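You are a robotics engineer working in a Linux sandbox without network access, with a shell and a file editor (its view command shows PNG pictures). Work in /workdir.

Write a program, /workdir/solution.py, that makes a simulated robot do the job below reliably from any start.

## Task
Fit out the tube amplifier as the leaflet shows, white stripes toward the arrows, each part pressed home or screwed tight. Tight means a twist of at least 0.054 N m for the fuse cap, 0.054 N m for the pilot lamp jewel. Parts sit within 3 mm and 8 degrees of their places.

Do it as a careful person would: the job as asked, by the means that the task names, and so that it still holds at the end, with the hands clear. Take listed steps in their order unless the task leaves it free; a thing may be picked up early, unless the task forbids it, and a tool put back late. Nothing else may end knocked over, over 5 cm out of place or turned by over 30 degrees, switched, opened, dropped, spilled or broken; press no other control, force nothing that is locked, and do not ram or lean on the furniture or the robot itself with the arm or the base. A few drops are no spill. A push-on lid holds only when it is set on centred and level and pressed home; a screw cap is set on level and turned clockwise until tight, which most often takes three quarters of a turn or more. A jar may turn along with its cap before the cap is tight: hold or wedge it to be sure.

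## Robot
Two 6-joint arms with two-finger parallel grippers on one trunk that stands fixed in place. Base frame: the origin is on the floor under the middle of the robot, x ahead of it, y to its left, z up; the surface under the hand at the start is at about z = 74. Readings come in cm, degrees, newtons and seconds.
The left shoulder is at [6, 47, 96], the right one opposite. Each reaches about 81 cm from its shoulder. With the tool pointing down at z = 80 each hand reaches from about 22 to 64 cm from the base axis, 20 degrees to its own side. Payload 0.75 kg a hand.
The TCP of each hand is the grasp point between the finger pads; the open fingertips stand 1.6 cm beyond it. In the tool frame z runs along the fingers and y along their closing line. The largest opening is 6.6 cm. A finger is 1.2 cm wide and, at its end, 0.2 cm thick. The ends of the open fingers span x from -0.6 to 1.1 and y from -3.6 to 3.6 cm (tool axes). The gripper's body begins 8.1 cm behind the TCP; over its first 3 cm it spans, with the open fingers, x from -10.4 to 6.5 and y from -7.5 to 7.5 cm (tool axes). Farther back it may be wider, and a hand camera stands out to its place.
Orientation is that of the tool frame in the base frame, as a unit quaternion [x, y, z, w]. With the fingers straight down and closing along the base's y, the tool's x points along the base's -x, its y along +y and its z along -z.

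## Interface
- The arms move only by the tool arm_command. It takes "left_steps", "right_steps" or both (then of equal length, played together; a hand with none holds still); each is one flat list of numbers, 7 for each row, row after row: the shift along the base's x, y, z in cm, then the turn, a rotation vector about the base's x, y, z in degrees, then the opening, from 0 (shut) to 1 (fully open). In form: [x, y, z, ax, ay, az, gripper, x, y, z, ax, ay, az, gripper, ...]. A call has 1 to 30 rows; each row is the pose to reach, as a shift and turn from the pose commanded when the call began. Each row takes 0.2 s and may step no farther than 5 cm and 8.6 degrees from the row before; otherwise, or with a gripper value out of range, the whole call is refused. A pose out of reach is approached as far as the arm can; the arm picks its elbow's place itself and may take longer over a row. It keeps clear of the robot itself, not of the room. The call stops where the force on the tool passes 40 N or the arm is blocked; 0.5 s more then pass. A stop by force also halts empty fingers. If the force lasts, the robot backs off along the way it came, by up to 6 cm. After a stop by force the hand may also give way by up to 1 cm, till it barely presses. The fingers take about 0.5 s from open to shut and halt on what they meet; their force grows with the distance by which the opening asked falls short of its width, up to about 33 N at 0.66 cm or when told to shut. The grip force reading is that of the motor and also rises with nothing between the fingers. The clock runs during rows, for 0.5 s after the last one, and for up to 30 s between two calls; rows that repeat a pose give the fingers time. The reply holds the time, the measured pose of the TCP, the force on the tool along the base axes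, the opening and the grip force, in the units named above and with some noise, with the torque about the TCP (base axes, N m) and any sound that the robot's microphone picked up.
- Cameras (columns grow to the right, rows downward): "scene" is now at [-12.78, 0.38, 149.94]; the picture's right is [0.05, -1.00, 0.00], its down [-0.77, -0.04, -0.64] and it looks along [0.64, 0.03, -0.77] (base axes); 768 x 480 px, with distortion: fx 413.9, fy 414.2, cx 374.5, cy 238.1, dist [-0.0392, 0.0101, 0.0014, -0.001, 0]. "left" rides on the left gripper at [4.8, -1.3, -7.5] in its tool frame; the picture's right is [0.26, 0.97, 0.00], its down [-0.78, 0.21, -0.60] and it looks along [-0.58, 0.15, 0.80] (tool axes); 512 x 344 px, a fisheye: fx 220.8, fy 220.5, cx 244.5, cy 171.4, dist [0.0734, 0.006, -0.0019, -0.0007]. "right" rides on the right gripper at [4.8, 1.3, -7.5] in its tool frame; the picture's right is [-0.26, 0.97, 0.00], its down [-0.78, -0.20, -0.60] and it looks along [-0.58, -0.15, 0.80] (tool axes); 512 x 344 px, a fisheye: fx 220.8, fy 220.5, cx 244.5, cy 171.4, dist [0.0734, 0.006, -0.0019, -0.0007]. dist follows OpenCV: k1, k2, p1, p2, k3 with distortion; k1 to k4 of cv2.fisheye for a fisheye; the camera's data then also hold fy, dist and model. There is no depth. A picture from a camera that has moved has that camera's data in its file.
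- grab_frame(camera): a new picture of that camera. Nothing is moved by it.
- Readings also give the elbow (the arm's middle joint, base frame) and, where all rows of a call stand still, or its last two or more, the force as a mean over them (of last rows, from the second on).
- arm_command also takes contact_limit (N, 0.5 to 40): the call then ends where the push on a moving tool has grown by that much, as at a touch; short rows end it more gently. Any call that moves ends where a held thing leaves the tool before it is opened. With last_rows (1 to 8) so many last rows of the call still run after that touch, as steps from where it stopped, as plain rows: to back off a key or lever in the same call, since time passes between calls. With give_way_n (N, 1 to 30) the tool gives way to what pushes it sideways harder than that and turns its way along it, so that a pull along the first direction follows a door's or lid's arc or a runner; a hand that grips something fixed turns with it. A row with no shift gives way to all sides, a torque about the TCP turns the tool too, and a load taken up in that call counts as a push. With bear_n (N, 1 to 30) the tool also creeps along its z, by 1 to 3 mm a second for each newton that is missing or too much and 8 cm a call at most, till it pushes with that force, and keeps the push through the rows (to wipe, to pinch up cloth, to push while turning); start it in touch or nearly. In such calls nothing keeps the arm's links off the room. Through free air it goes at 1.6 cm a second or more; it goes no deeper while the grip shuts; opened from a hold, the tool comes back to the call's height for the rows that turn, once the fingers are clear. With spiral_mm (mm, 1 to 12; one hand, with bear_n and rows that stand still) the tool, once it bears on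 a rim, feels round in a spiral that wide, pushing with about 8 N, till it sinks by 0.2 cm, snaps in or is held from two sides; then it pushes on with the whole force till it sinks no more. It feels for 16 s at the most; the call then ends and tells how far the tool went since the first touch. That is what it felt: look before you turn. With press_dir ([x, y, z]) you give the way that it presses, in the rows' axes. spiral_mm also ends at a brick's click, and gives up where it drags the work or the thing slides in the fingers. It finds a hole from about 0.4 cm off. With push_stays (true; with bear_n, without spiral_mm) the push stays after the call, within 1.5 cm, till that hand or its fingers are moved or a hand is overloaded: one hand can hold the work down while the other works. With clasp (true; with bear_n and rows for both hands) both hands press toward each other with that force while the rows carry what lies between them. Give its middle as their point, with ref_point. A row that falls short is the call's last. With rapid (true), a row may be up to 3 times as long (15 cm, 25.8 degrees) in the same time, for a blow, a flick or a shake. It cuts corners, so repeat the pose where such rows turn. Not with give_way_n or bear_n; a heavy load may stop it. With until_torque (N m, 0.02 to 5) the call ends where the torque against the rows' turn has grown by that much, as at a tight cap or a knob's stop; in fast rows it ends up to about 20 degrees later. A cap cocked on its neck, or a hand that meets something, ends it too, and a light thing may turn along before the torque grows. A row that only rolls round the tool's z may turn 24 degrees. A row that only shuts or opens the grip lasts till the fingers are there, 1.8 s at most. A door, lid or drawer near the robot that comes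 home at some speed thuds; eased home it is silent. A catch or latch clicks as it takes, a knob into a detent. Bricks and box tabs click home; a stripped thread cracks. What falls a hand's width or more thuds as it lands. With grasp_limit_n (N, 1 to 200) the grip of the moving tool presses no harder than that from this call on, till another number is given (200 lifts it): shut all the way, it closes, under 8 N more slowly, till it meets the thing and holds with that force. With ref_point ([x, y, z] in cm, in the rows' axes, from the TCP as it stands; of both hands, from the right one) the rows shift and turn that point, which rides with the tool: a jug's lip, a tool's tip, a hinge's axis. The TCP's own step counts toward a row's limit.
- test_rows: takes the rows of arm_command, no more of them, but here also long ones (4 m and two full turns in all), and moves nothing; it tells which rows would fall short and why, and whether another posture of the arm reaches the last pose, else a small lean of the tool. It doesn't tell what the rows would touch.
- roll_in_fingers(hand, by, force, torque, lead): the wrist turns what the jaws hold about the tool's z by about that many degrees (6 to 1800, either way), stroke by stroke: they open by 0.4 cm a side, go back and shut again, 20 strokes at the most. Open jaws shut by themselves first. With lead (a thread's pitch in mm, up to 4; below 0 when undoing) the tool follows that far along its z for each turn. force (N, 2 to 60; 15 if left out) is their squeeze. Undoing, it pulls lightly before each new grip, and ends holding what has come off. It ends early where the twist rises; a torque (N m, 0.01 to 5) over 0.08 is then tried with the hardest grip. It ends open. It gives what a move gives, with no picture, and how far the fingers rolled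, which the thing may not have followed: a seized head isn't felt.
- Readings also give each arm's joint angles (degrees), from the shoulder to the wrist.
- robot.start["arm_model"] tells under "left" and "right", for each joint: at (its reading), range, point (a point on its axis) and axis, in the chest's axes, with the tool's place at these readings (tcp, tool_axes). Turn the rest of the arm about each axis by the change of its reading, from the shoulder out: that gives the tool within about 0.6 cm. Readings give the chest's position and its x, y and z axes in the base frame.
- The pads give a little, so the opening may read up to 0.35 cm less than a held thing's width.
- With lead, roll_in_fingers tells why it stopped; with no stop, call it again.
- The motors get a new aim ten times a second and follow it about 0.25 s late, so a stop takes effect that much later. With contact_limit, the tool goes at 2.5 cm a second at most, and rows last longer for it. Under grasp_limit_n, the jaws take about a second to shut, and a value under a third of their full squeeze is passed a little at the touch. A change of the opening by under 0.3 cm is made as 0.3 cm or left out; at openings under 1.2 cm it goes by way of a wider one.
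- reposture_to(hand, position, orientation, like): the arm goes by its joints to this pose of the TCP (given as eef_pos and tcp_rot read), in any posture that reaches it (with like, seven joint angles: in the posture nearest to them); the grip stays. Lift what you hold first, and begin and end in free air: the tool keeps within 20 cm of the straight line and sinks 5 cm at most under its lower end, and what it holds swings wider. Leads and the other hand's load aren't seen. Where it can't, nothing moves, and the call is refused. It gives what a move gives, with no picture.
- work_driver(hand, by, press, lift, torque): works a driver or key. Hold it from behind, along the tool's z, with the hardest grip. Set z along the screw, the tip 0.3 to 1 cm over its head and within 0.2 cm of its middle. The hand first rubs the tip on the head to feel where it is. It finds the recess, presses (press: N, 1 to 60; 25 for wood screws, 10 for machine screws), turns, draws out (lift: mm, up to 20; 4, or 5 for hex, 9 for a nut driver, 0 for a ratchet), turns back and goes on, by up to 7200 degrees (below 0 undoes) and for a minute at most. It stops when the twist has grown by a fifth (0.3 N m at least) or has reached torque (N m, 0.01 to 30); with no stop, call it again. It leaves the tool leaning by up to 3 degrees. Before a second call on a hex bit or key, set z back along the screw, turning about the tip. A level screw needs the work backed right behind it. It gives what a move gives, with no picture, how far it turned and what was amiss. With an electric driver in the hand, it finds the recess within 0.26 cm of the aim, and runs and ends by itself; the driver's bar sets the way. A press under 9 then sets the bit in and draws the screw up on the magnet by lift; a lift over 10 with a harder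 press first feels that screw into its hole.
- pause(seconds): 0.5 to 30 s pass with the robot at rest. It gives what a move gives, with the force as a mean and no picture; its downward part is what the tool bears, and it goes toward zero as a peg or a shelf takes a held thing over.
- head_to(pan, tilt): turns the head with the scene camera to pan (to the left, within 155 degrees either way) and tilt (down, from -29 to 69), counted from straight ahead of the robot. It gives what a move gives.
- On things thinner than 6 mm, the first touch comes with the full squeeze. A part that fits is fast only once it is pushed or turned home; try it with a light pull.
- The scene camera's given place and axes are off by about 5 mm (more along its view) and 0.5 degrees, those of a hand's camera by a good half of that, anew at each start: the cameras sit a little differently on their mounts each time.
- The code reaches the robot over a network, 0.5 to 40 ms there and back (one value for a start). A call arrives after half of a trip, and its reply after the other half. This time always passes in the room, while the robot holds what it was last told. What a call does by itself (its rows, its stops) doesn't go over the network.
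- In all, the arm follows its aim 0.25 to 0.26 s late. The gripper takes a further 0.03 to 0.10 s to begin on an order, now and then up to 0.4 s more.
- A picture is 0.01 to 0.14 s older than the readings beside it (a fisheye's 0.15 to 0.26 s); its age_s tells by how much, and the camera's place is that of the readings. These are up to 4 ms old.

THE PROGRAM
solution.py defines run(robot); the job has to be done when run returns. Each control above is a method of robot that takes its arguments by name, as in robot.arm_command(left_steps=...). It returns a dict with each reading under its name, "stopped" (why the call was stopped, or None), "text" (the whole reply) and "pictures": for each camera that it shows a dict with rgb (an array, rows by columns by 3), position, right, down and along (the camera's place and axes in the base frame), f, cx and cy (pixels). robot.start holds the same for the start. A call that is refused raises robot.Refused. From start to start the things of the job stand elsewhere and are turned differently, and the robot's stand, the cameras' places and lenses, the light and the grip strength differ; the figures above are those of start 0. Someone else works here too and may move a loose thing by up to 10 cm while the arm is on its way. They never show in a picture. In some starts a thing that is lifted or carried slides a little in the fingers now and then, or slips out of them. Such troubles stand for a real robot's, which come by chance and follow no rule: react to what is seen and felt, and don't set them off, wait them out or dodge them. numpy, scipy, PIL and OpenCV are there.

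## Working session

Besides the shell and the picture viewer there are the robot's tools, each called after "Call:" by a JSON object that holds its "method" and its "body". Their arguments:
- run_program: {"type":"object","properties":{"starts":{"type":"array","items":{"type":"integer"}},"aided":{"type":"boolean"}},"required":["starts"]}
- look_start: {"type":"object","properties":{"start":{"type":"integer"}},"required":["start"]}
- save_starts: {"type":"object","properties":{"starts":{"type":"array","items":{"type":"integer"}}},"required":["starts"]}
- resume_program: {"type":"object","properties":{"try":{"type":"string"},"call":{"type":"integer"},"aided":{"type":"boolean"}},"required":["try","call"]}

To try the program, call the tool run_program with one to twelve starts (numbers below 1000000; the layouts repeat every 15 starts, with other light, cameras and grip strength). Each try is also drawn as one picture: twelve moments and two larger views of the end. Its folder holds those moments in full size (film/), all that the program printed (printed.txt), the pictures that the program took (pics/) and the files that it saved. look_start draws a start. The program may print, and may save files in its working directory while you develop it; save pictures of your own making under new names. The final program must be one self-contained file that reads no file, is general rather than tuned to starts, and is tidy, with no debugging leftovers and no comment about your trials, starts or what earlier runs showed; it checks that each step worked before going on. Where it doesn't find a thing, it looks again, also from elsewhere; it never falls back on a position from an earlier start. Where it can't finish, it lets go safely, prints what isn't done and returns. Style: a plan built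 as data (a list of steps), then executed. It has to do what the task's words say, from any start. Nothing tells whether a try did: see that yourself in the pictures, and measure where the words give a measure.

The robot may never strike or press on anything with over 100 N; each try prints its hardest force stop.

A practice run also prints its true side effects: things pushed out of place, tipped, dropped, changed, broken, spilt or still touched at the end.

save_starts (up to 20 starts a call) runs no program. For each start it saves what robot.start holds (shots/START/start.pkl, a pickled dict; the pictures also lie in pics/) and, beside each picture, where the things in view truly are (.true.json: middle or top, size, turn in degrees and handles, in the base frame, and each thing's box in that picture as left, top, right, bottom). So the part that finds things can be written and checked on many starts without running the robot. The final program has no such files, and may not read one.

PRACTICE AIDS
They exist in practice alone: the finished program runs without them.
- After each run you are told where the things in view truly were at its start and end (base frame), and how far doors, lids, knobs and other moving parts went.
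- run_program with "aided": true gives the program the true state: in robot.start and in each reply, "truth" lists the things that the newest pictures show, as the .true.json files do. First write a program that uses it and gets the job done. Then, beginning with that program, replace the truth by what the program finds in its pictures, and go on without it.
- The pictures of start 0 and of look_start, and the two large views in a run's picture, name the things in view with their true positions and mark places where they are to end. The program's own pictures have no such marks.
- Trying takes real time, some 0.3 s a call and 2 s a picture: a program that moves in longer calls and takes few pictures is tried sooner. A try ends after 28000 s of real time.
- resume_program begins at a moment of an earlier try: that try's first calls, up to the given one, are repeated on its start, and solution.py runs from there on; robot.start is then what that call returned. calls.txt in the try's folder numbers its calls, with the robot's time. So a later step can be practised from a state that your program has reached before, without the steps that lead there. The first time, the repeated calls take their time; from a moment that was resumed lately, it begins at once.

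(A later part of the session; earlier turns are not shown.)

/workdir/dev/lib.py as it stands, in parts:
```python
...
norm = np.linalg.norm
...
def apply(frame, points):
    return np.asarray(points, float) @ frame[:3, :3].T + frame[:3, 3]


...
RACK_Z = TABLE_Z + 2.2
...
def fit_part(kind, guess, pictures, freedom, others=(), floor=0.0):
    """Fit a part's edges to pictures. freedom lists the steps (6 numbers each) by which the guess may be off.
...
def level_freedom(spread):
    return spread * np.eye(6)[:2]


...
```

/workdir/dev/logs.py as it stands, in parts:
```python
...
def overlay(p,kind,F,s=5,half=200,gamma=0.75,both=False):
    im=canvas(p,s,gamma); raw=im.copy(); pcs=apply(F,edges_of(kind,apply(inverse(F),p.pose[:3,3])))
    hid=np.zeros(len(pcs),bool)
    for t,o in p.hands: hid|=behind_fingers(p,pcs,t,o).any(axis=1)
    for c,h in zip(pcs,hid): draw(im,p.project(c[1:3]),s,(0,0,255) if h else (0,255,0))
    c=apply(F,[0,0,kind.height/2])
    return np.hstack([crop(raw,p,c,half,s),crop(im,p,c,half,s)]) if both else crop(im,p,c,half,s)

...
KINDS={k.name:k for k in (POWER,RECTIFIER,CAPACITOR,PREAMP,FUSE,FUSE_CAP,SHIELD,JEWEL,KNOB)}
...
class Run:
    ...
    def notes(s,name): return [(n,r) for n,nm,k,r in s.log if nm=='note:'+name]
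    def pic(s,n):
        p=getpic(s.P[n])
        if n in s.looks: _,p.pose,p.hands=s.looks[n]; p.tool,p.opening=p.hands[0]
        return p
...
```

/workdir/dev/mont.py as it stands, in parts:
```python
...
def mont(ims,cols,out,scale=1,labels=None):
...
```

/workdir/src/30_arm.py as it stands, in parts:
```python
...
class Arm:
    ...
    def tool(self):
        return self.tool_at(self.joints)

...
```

```bash
cd /workdir && for s in 45 49 55; do echo "#### $s"; grep -v "locate\|  stripe \|^  File\|^    \S" runs/022_start$s/printed.txt | grep -B3 -A1 "^[a-z]\|stopped\|thud" | cut -c1-210 | head -70; done
```

```text
#### 45
[188]  lower h 1.44 off [0.17 0.15] rot [-0.  -0.1 -0.5] F [-3.6 -3.9  4.9]
[190]  view 1.64 fits 0.61 0.61 moved [-0.38 -0.32 -0.03] marks 5 [-0.01  0.03 -0.  ] at [8.91 0.79 1.63] yaw -0.4 tilt [-1.9  2.1] TRUE d [-0.29  0.06 -0.23] yaw -1 tilt 4
[205]  lower h 0.27 off [0.09 0.08] rot [-2.3  2.5 -0.1] F [-5.5 -5.3  6.4]
   [211] stops so far: 1, the hardest at 40 N | stopped in row 3 (right hand): the force on the tool passed its limit at 40 N (the readings are from after the stop); the commanded pose is now the measured one
[212]  pressed [8.71 0.99 0.59] yaw -0.3 tilt [-2.4  2.6] []
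rectifier and capacitors: the rectifier does not snap in
[239]  lower h 0.19 off [0.18 0.12] rot [ 1.4 -3.6  0. ] F [21.1  8.  -0.6]
--
[438]  view None fits 0.49 0.49 moved [-0.03  0.02  0.01] marks 37 [0.02 0.01 0.02] at [-0.18 -4.59  2.17] yaw 0.2 tilt [0.3 0.9] TRUE d [-0.   -0.01  0.03] yaw 21 tilt 1
[445]  lower h 0.13 off [-0.04 -0.02] rot [0.6 1.  0.3] F [-6.1  5.1  6.6]
[453]  pressed [-0.14 -4.53  0.3 ] yaw 0.7 tilt [0.9 1.5] []
fuse and preamp tubes: the preamp tube does not snap in
[466]  lower h 0.55 off [ 0.09 -0.04] rot [-0.1  0.3 -0.3] F [-8.4  1.  11.6]
--
[683]  view 0.92 fits 0.37 0.44 moved [-0.05 -0.04 -0.07] marks 34 [-0.02  0.03  0.06] at [ 0.16 -4.5   0.9 ] yaw -1.0 tilt [-2.4 -1.3] TRUE d [-0.15 -0.2  -0.  ] yaw 135 tilt 2
[690]  lower h 0.35 off [ 0.12 -0.14] rot [ 0.4 -0.4 -0.7] F [-3.6  3.1  9.1]
[698]  pressed [ 0.07 -4.2   0.67] yaw -0.1 tilt [ 0.3 -0.1] []
fuse and preamp tubes: the preamp tube does not snap in
[710]  lower h 0.10 off [-0.01 -0.03] rot [0.3 0.5 0.1] F [-13.3   2.3   2.3]
--
[772]  view None fits 0.51 0.51 moved [ 0.17 -0.01  0.17] marks 36 [-0.01  0.01  0.02] at [-0.15 -4.43  2.21] yaw 0.1 tilt [-0.3 -0.3] TRUE d [-0.03 -0.16 -0.01] yaw 23 tilt 0
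[781]  lower h 0.10 off [0.05 0.  ] rot [ 0.3 -0.  -0. ] F [-2.7  5.1 12. ]
[789]  pressed [-0.08 -4.44  0.31] yaw 0.1 tilt [0.3 0.1] []
fuse and preamp tubes: the preamp tube does not snap in
[803]  lower h 0.01 off [ 0.03 -0.06] rot [0.5 0.6 0.1] F [-2.1  0.5  4.5]
--
         ~~~~^^^
                       ~~~~~~~~^^^^^^^^^^^^^^^^^^^^^^^^^^^^^^^^^^^^^^^^^^^^^^^^^^^^^^^^
<run_path>.Trouble: there is no free way for the right arm
real time 1255, cpu 42, calls 808
#### 49
[507]  view 0.89 fits 0.35 0.38 moved [-0.18  0.11  0.09] marks 32 [ 0.03 -0.02  0.06] at [-0.06 -4.29  0.89] yaw 0.4 tilt [1.5 0.8] TRUE d [ 0.08 -0.01 -0.19] yaw 126 tilt 6
[514]  lower h 0.68 off [ 0.05 -0.15] rot [ 1.2  1.  -0.1] F [-4.2  5.4  7.7]
[516]  view 0.98 fits 0.31 0.36 moved [-0.2   0.12  0.09] marks 30 [ 0.02 -0.04  0.06] at [ 0.21 -4.23  0.98] yaw -0.3 tilt [1.6 1.4] TRUE d [ 0.12  0.02 -0.18] yaw 126 tilt 6
fuse and preamp tubes: the preamp tube does not find its seat
[532]  lower h 0.13 off [0.02 0.04] rot [ 0.2  0.4 -0.3] F [-6.1  2.4  8.4]
--
[641]  view 0.77 fits 0.36 0.42 moved [ 0.12 -0.14 -0.22] marks 29 [ 0.02 -0.05  0.07] at [ 0.36 -4.36  0.77] yaw -0.3 tilt [-2.1 -0. ] TRUE d [-0.34 -0.34  0.23] yaw 126 tilt 2
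[651]  lower h 0.27 off [ 0.14 -0.24] rot [-0.5 -0.6 -0.1] F [-4.1  6.3  8.4]
[659]  pressed [ 0.19 -4.16  0.7 ] yaw 0.5 tilt [-0.5 -0.5] []
fuse and preamp tubes: the preamp tube does not snap in
[672]  lower h 0.51 off [ 0.02 -0.02] rot [ 0.3  0.4 -0.1] F [-15.1   5.8  10.4]
[679] survey 19 [49.91 -2.95] [('shield', [34.8, 15.1]), ('shield', [32.5, 26.8]), ('shield', [39.5, 23.7]), ('knob', [41.1, -33.4]), ('knob', [38.9, -25.7]), ('knob', [29.4, -13.7]), ('fuse c', [47.2, -26.8]),
[679] ===== preamp tube (0.0, -4.4) 
[708] choose left [51.98 29.83 75.5 ] cost 0.2 h 3.6 lean 24 head -168 turn 131 
fuse and preamp tubes: the preamp tube is not where it was
[717] survey 19 [49.91 -2.95] [('shield', [34.8, 15.1]), ('shield', [32.5, 26.8]), ('shield', [39.5, 23.7]), ('knob', [41.1, -33.4]), ('knob', [38.9, -25.7]), ('knob', [29.4, -13.7]), ('fuse c', [47.1, -26.8]),
[717] ===== preamp tube (-5.8, -4.4) 
[740] choose left [56.82 28.32 75.5 ] cost 0.0 h 3.6 lean 18 head 0 turn -21 
fuse and preamp tubes: the preamp tube is not where it was
[748] survey 19 [49.91 -2.95] [('shield', [34.8, 15.1]), ('shield', [32.5, 26.8]), ('shield', [39.5, 23.7]), ('knob', [41.1, -33.4]), ('knob', [38.9, -25.7]), ('knob', [29.4, -13.7]), ('fuse c', [47.1, -26.8]),
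[748] ===== preamp tube (-5.8, -4.4) 
[771] choose left [56.82 28.32 75.5 ] cost 0.0 h 3.6 lean 18 head 0 turn -21 
fuse and preamp tubes: the preamp tube is not where it was
[779] survey 19 [49.91 -2.95] [('shield', [34.8, 15.1]), ('shield', [32.5, 26.8]), ('shield', [39.5, 23.7]), ('knob', [41.1, -33.4]), ('knob', [38.9, -25.7]), ('knob', [29.4, -13.7]), ('fuse c', [47.2, -26.8]),
[779] ===== preamp tube (-5.8, -4.4) 
[802] choose left [56.82 28.32 75.5 ] cost 0.0 h 3.6 lean 18 head 0 turn -21 
fuse and preamp tubes: the preamp tube is not where it was
[810] survey 19 [49.91 -2.95] [('shield', [34.8, 15.1]), ('shield', [32.5, 26.8]), ('shield', [39.5, 23.7]), ('knob', [41.1, -33.4]), ('knob', [38.9, -25.7]), ('knob', [29.4, -13.7]), ('fuse c', [47.1, -26.8]),
[810] ===== preamp tube (-11.6, -4.4) 
[833] choose left [56.82 28.32 75.5 ] cost 0.0 h 3.6 lean 18 head 0 turn -21 
fuse and preamp tubes: the preamp tube is not where it was
[841] survey 19 [49.91 -2.95] [('shield', [34.8, 15.1]), ('shield', [32.5, 26.8]), ('shield', [39.5, 23.7]), ('knob', [41.1, -33.4]), ('knob', [38.9, -25.7]), ('knob', [29.4, -13.7]), ('fuse c', [47.2, -26.8]),
[841] ===== preamp tube (-11.6, -4.4) 
[864] choose left [56.82 28.32 75.5 ] cost 0.0 h 3.6 lean 18 head 0 turn -21 
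fuse and preamp tubes: the preamp tube is not where it was
[872] survey 19 [49.91 -2.95] [('shield', [34.8, 15.1]), ('shield', [32.5, 26.8]), ('shield', [39.5, 23.7]), ('knob', [41.1, -33.4]), ('knob', [38.9, -25.7]), ('knob', [29.4, -13.7]), ('fuse c', [47.2, -26.8]),
[872] ===== preamp tube (-11.6, -4.4) 
[895] choose left [56.82 28.32 75.5 ] cost 0.0 h 3.6 lean 18 head 0 turn -21 
fuse and preamp tubes: the preamp tube is not where it was
[903] survey 19 [49.91 -2.95] [('shield', [34.8, 15.1]), ('shield', [32.5, 26.8]), ('shield', [39.5, 23.7]), ('knob', [41.1, -33.4]), ('knob', [38.9, -25.7]), ('knob', [29.4, -13.7]), ('fuse c', [47.2, -26.8]),
--
[928]  END 
[928] ===== shield (0.0, -4.4) 
[930] choose left [39.49 23.68 74.  ] cost 0.1 h 4.6 lean 24 head 102 turn -138 
fuse cap and shields: the shield is not where it was
[939] survey 19 [49.91 -2.95] [('shield', [34.8, 15.1]), ('shield', [32.5, 26.8]), ('shield', [39.5, 23.7]), ('knob', [41.1, -33.4]), ('knob', [38.9, -25.7]), ('knob', [29.4, -13.7]), ('jewel', [39.6, 40.7])]
[939] ===== shield (0.0, -4.4) 
[939] choose left [39.5  23.66 74.  ] cost 0.1 h 4.6 lean 24 head 102 turn -138 
fuse cap and shields: the shield is not where it was
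[948] survey 19 [49.91 -2.95] [('shield', [34.8, 15.1]), ('shield', [32.5, 26.8]), ('shield', [39.5, 23.7]), ('knob', [41.1, -33.4]), ('knob', [38.9, -25.7]), ('knob', [29.4, -13.7]), ('jewel', [39.6, 40.7])]
[948] ===== shield (0.0, -4.4) 
[948] choose left [39.51 23.66 74.  ] cost 0.1 h 4.6 lean 24 head 102 turn -138 
fuse cap and shields: the shield is not where it was
[957] survey 19 [49.91 -2.95] [('shield', [34.8, 15.1]), ('shield', [32.5, 26.8]), ('shield', [39.5, 23.7]), ('knob', [41.1, -33.4]), ('knob', [38.9, -25.7]), ('knob', [29.4, -13.7]), ('jewel', [39.6, 40.7])]
[957] ===== shield (-5.8, -4.4) 
[957] choose left [39.5  23.66 74.  ] cost 0.0 h 4.6 lean 18 head 108 turn -132 
fuse cap and shields: the shield is not where it was
[966] survey 19 [49.91 -2.95] [('shield', [34.8, 15.1]), ('shield', [32.5, 26.8]), ('shield', [39.5, 23.7]), ('knob', [41.1, -33.4]), ('knob', [38.9, -25.7]), ('knob', [29.4, -13.7]), ('jewel', [39.6, 40.7])]
[966] ===== shield (-5.8, -4.4) 
[966] choose left [39.49 23.68 74.  ] cost 0.0 h 4.6 lean 18 head 108 turn -132 
fuse cap and shields: the shield is not where it was
[975] survey 19 [49.91 -2.95] [('shield', [34.8, 15.1]), ('shield', [32.5, 26.8]), ('shield', [39.5, 23.7]), ('knob', [41.1, -33.4]), ('knob', [38.9, -25.7]), ('knob', [29.4, -13.7]), ('jewel', [39.6, 40.7])]
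[975] ===== shield (-5.8, -4.4) 
[975] choose left [39.5  23.68 74.  ] cost 0.0 h 4.6 lean 18 head 108 turn -132 
fuse cap and shields: the shield is not between the fingers
[987] survey 19 [49.91 -2.95] [('shield', [34.8, 15.1]), ('shield', [32.5, 26.8]), ('shield', [39.5, 23.7]), ('knob', [41.1, -33.4]), ('knob', [38.9, -25.7]), ('knob', [29.4, -13.7]), ('jewel', [39.6, 40.7])]
[987] ===== shield (-11.6, -4.4) 
[987] choose left [39.51 23.65 74.  ] cost 0.0 h 4.6 lean 18 head 108 turn -132 
fuse cap and shields: the shield is not where it was
[996] survey 19 [49.91 -2.95] [('shield', [34.8, 15.1]), ('shield', [32.5, 26.8]), ('shield', [39.5, 23.7]), ('knob', [41.1, -33.4]), ('knob', [38.9, -25.7]), ('knob', [29.4, -13.7]), ('jewel', [39.6, 40.7])]
#### 55
[209]  END TRUE d [ 0.02 -0.31  0.  ] yaw 2 tilt 0
[209] ===== capacitor (14.5, 1.0) 
[213] choose right [ 63.34 -42.35  74.8 ] cost 0.1 h 7.4 lean 24 head -6 turn 50 
rectifier and capacitors: the capacitor is not where it was
[221] survey 19 [57.44 -2.63] [('shield', [36.9, 23.8]), ('shield', [45.3, 28.5]), ('shield', [42.5, 19.9]), ('knob', [37.0, -30.3]), ('knob', [46.3, -35.0]), ('knob', [32.4, -21.6]), ('fuse c', [50.0, -27.2]),
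[221] ===== capacitor (14.5, 1.0) 
[221] choose right [ 63.34 -42.35  74.8 ] cost 0.1 h 7.4 lean 24 head -6 turn 50 
rectifier and capacitors: the capacitor is not between the fingers
[232] survey 19 [57.44 -2.63] [('shield', [36.9, 23.8]), ('shield', [42.5, 19.9]), ('shield', [45.3, 28.5]), ('knob', [37.0, -30.3]), ('knob', [32.4, -21.6]), ('knob', [46.3, -35.0]), ('fuse c', [50.0, -27.2]),
[232] ===== capacitor (14.5, 1.0) 
[232] choose right [ 63.38 -42.33  74.8 ] cost 0.1 h 7.4 lean 24 head -6 turn 50 
rectifier and capacitors: the capacitor is not where it was
[241] survey 19 [57.44 -2.63] [('shield', [36.9, 23.8]), ('shield', [45.3, 28.5]), ('shield', [42.5, 19.9]), ('knob', [32.4, -21.6]), ('knob', [37.0, -30.3]), ('knob', [46.3, -34.9]), ('fuse c', [50.0, -27.2]),
[241] ===== capacitor (12.2, -4.4) 
[241] choose right [ 63.38 -42.33  74.8 ] cost 0.0 h 7.4 lean 18 head 0 turn 50 
rectifier and capacitors: the capacitor is not where it was
[250] survey 19 [57.44 -2.63] [('shield', [36.9, 23.8]), ('shield', [45.3, 28.5]), ('shield', [42.5, 19.9]), ('knob', [37.0, -30.3]), ('knob', [46.3, -34.9]), ('knob', [32.4, -21.6]), ('fuse c', [50.0, -27.2]),
[250] ===== capacitor (12.2, -4.4) 
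[250] choose right [ 63.38 -42.33  74.8 ] cost 0.0 h 7.4 lean 18 head 0 turn 50 
rectifier and capacitors: the capacitor is not where it was
[259] survey 19 [57.44 -2.63] [('shield', [36.9, 23.8]), ('shield', [45.3, 28.5]), ('shield', [42.5, 19.9]), ('knob', [37.0, -30.3]), ('knob', [46.3, -35.0]), ('knob', [32.4, -21.6]), ('fuse c', [50.0, -27.2]),
[259] ===== capacitor (12.2, -4.4) 
[259] choose right [ 63.38 -42.33  74.8 ] cost 0.0 h 7.4 lean 18 head 0 turn 50 
rectifier and capacitors: the capacitor is not where it was
[268] survey 19 [57.44 -2.63] [('shield', [36.9, 23.8]), ('shield', [45.3, 28.5]), ('shield', [42.5, 19.9]), ('knob', [37.0, -30.3]), ('knob', [46.3, -35.0]), ('knob', [32.4, -21.6]), ('fuse c', [50.0, -27.2]),
--
[471]  view 0.9 fits 0.45 0.40 moved [0.13 0.13 0.01] marks 23 [-0.07 -0.01  0.04] at [-0.01 -4.44  0.91] yaw 0.1 tilt [-0.5 -0.5] TRUE d [-0.01 -0.48  0.09] yaw 73 tilt 2
[482]  lower h 0.35 off [ 0.15 -0.09] rot [-0.3 -0.2 -0.6] F [-3.2  2.8  9.7]
[490]  pressed [-0.03 -4.21  0.75] yaw -0.6 tilt [-0.3 -0.1] []
fuse and preamp tubes: the preamp tube does not snap in
[507]  lower h 0.44 off [ 0.13 -0.  ] rot [-0.6  0.2  0. ] F [-2.7  0.1  9.7]
[514] survey 19 [57.44 -2.63] [('shield', [36.9, 23.8]), ('shield', [45.3, 28.5]), ('shield', [42.5, 19.9]), ('knob', [37.0, -30.3]), ('knob', [46.3, -34.9]), ('knob', [32.4, -21.6]), ('fuse c', [50.0, -27.2]),
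[514] ===== preamp tube (0.0, -4.4) 
[543] choose left [55.22 25.46 75.5 ] cost 0.8 h 3.6 lean 36 head -108 turn 66 
fuse and preamp tubes: the preamp tube is not where it was
[552] survey 19 [57.44 -2.63] [('shield', [36.9, 23.8]), ('shield', [45.3, 28.5]), ('shield', [42.5, 19.9]), ('knob', [37.0, -30.3]), ('knob', [32.4, -21.6]), ('knob', [46.3, -34.9]), ('fuse c', [50.0, -27.2]),
[552] ===== preamp tube (0.0, -4.4) 
[579] choose left [55.22 25.46 75.5 ] cost 0.8 h 3.6 lean 36 head -108 turn 66 
fuse and preamp tubes: the preamp tube is not where it was
[588] survey 19 [57.44 -2.63] [('shield', [36.9, 23.8]), ('shield', [45.3, 28.5]), ('shield', [42.5, 19.9]), ('knob', [37.0, -30.3]), ('knob', [32.4, -21.6]), ('knob', [46.3, -34.9]), ('fuse c', [50.0, -27.2]),
--
[642]  view 0.8 fits 0.43 0.41 moved [ 0.14 -0.09 -0.23] marks 21 [-0.07  0.03  0.04] at [-5.39 -4.16  0.79] yaw 0.2 tilt [-1.1  0.6] TRUE d [-0.23 -0.48  0.41] yaw 3 tilt 2
[653]  lower h 0.25 off [ 0.   -0.04] rot [-1.1  0.6 -0.6] F [ 17.3 -17.   -1.5]
[661]  pressed [-5.71 -4.31  0.83] yaw -0.6 tilt [-0.9  0.5] []
fuse and preamp tubes: the preamp tube does not snap in
[673]  lower h 0.39 off [ 0.17 -0.06] rot [0.1 0.1 0.2] F [-6.4  3.3  9.6]
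[680] survey 19 [57.44 -2.63] [('shield', [36.9, 23.8]), ('shield', [45.3, 28.5]), ('shield', [42.5, 19.9]), ('knob', [46.3, -34.9]), ('knob', [37.0, -30.3]), ('knob', [32.4, -21.6]), ('fuse c', [50.0, -27.2]),
[680] ===== preamp tube (-5.8, -4.4) 
[723] choose left [60.51 25.88 75.5 ] cost 0.2 h 3.6 lean 24 head 0 turn -36 
fuse and preamp tubes: the preamp tube is not where it was
[731] survey 19 [57.44 -2.63] [('shield', [36.9, 23.8]), ('shield', [45.3, 28.5]), ('shield', [42.5, 19.9]), ('knob', [37.0, -30.3]), ('knob', [32.4, -21.6]), ('knob', [46.3, -34.9]), ('fuse c', [50.0, -27.2]),
[731] ===== preamp tube (-5.8, -4.4) 
[770] choose left [60.51 25.88 75.5 ] cost 0.2 h 3.6 lean 24 head 0 turn -36 
fuse and preamp tubes: the preamp tube is not where it was
[779] survey 19 [57.44 -2.63] [('shield', [36.9, 23.8]), ('shield', [42.5, 19.9]), ('shield', [45.3, 28.5]), ('knob', [37.0, -30.3]), ('knob', [32.4, -21.6]), ('knob', [46.3, -35.0]), ('fuse c', [50.0, -27.2]),
--
[919]  END 
[919] ===== shield (0.0, -4.4) 
[921] choose left [45.26 28.48 74.  ] cost 0.6 h 4.6 lean 36 head 114 turn -156 
fuse cap and shields: the shield is not where it was
[930] survey 19 [57.44 -2.63] [('shield', [36.9, 23.8]), ('shield', [45.3, 28.5]), ('shield', [42.5, 19.9]), ('knob', [37.0, -30.3]), ('knob', [32.4, -21.6]), ('knob', [46.3, -34.9]), ('jewel', [42.0, 42.3])]
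[930] ===== shield (0.0, -4.4) 
[930] choose left [45.26 28.49 74.  ] cost 0.6 h 4.6 lean 36 head 114 turn -156 
fuse cap and shields: the shield is not where it was
[939] survey 19 [57.44 -2.63] [('shield', [36.9, 23.8]), ('shield', [45.3, 28.5]), ('shield', [42.5, 19.9]), ('knob', [46.3, -34.9]), ('knob', [37.0, -30.3]), ('knob', [32.4, -21.6]), ('jewel', [42.0, 42.3])]
[939] ===== shield (0.0, -4.4) 
[939] choose left [45.25 28.48 74.  ] cost 0.6 h 4.6 lean 36 head 114 turn -156 
fuse cap and shields: the shield is not where it was
[948] survey 19 [57.44 -2.63] [('shield', [36.9, 23.8]), ('shield', [45.3, 28.5]), ('shield', [42.5, 19.9]), ('knob', [37.0, -30.3]), ('knob', [32.4, -21.6]), ('knob', [46.3, -35.0]), ('jewel', [42.0, 42.4])]
--
```

```bash
cd /workdir && cat > dev/t12.py <<'E'
from logs import *
ims=[];lab=[];seen=set()
for r in sys.argv[1:]:
    R=Run(r)
    for n,(kn,frame,ok,fit) in R.notes('locate'):
        k=KINDS[kn]; p=R.pic(n) if not ok else None
        if ok or norm(apply(p.tool,[.3,0,1])[:2]-frame[:2,3])>1.5: continue
        key=(r,kn,round(frame[0,3]/2),round(frame[1,3]/2),round(p.tool[2,3]/2))
        if key in seen: continue
        seen.add(key); F,s,_=fit_part(k,frame,[p],level_freedom(.5),(),RACK_Z if k.stand>74 else 0)
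        ims.append(overlay(p,k,F,2,150,both=False)); lab.append('%s %d %s %.2f'%(r[-2:],n,kn[:5],fit))
mont(ims[:20],5,'v/a.png',labels=lab)
E
python3 dev/t12.py 022_start45 022_start49 022_start55
```

```text
(no output)
```

View /workdir/v/a.png

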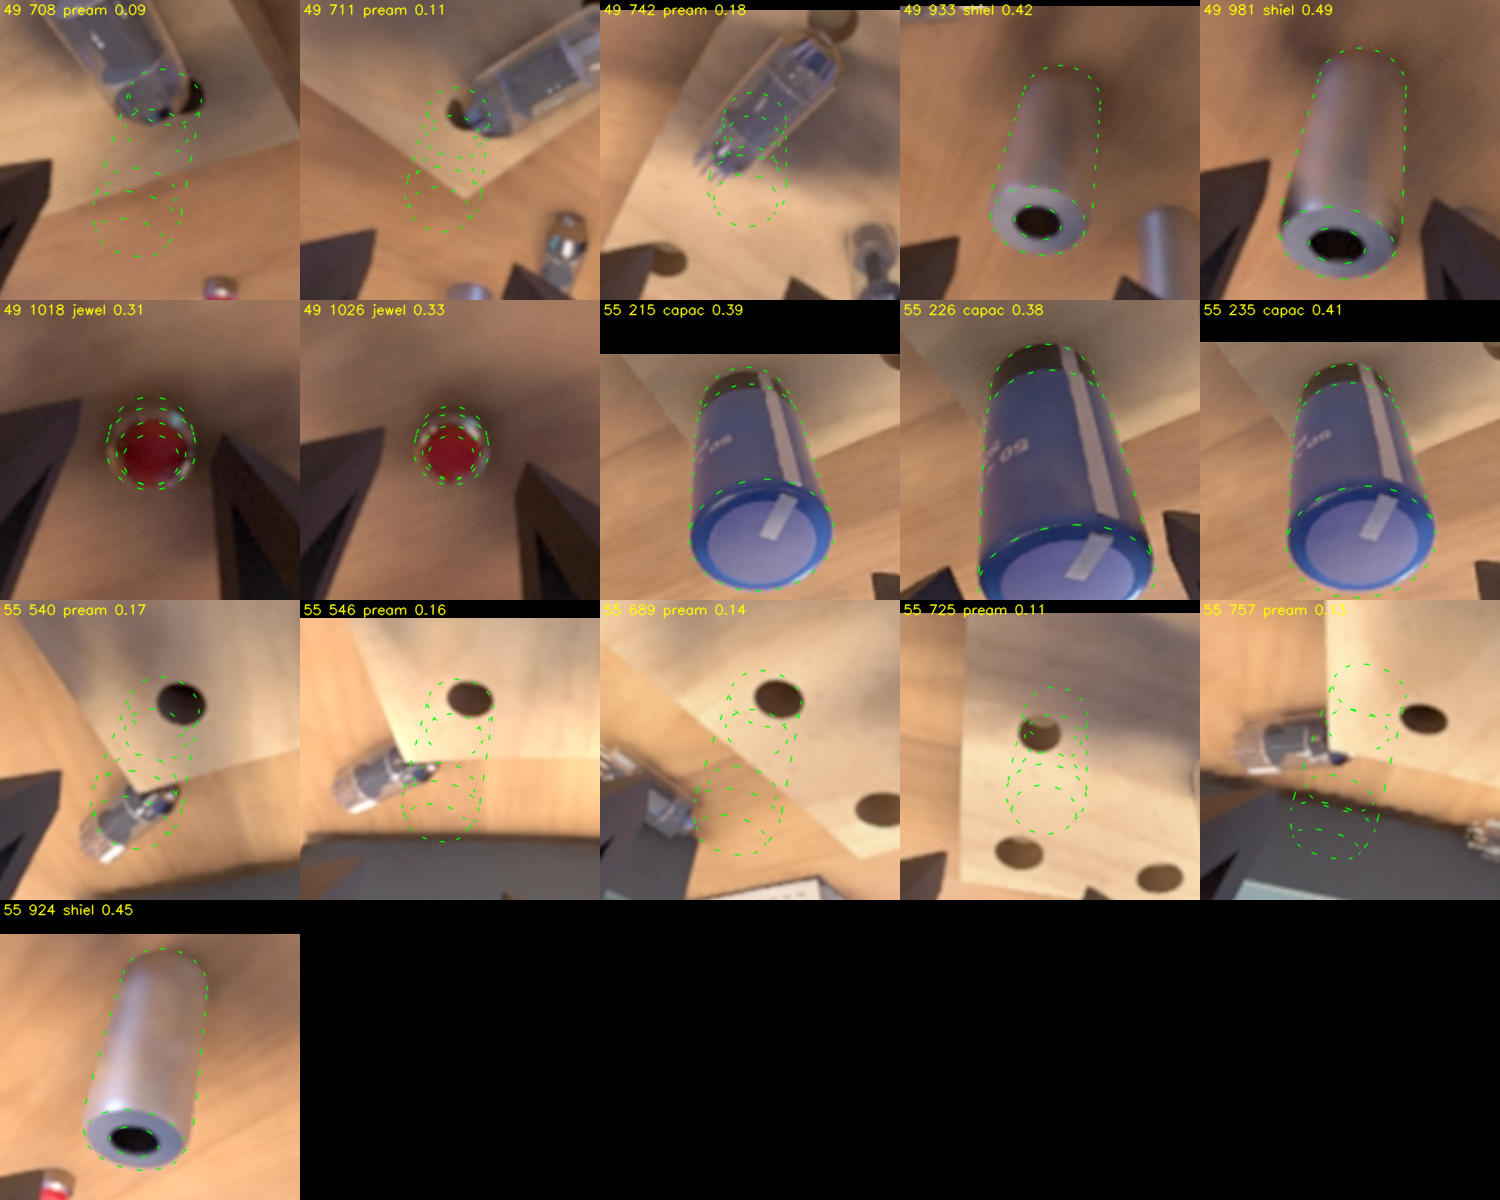

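```bash
cd /workdir && ls && wc -l src/*.py dev/*.py && cat build.sh
```

```text
build.sh
dev
pics
runs
shots
solution.py
src
start0
v
   160 src/10_base.py
   150 src/20_chassis.py
   321 src/25_parts.py
   273 src/30_arm.py
    76 src/40_room.py
   131 src/50_bench.py
   144 src/60_planning.py
   337 src/70_fitter.py
    37 src/80_plan.py
    67 dev/aid.py
    87 dev/ba.py
    14 dev/band.py
    38 dev/cal.py
    19 dev/cal2.py
    17 dev/cal3.py
    58 dev/cam.py
    27 dev/ds.py
    14 dev/e1.py
    19 dev/e10.py
    28 dev/e11.py
    16 dev/e12.py
    21 dev/e13.py
    27 dev/e14.py
    25 dev/e2.py
    22 dev/e3.py
    22 dev/e4.py
    17 dev/e5.py
    46 dev/e6.py
    25 dev/e7.py
    15 dev/e8.py
    12 dev/e9.py
    29 dev/harness.py
    24 dev/kin.py
  1629 dev/lib.py
    70 dev/logs.py
    11 dev/mont.py
    27 dev/mosaic.py
    15 dev/sh.py
    86 dev/shape.py
     1 dev/st.py
     5 dev/state.py
    15 dev/sv.py
    18 dev/t1.py
    31 dev/t10.py
    22 dev/t11.py
    12 dev/t12.py
    23 dev/t2.py
    22 dev/t3.py
     9 dev/t4.py
    22 dev/t5.py
     8 dev/t6.py
    17 dev/t7.py
    44 dev/t8.py
    13 dev/t9.py
    75 dev/trace.py
    30 dev/xlib.py
    31 dev/xlib2.py
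  4554 total
#!/bin/bash
# usage: build.sh [experiment.py]  -> dev build ; build.sh final -> final
cd /workdir
if [ "$1" = final ]; then cat src/*.py > solution.py; else cat src/*.py "$@" dev/harness.py > solution.py; fi
cat src/*.py > dev/lib.py
python3 -c "import ast;ast.parse(open('solution.py').read())"
```

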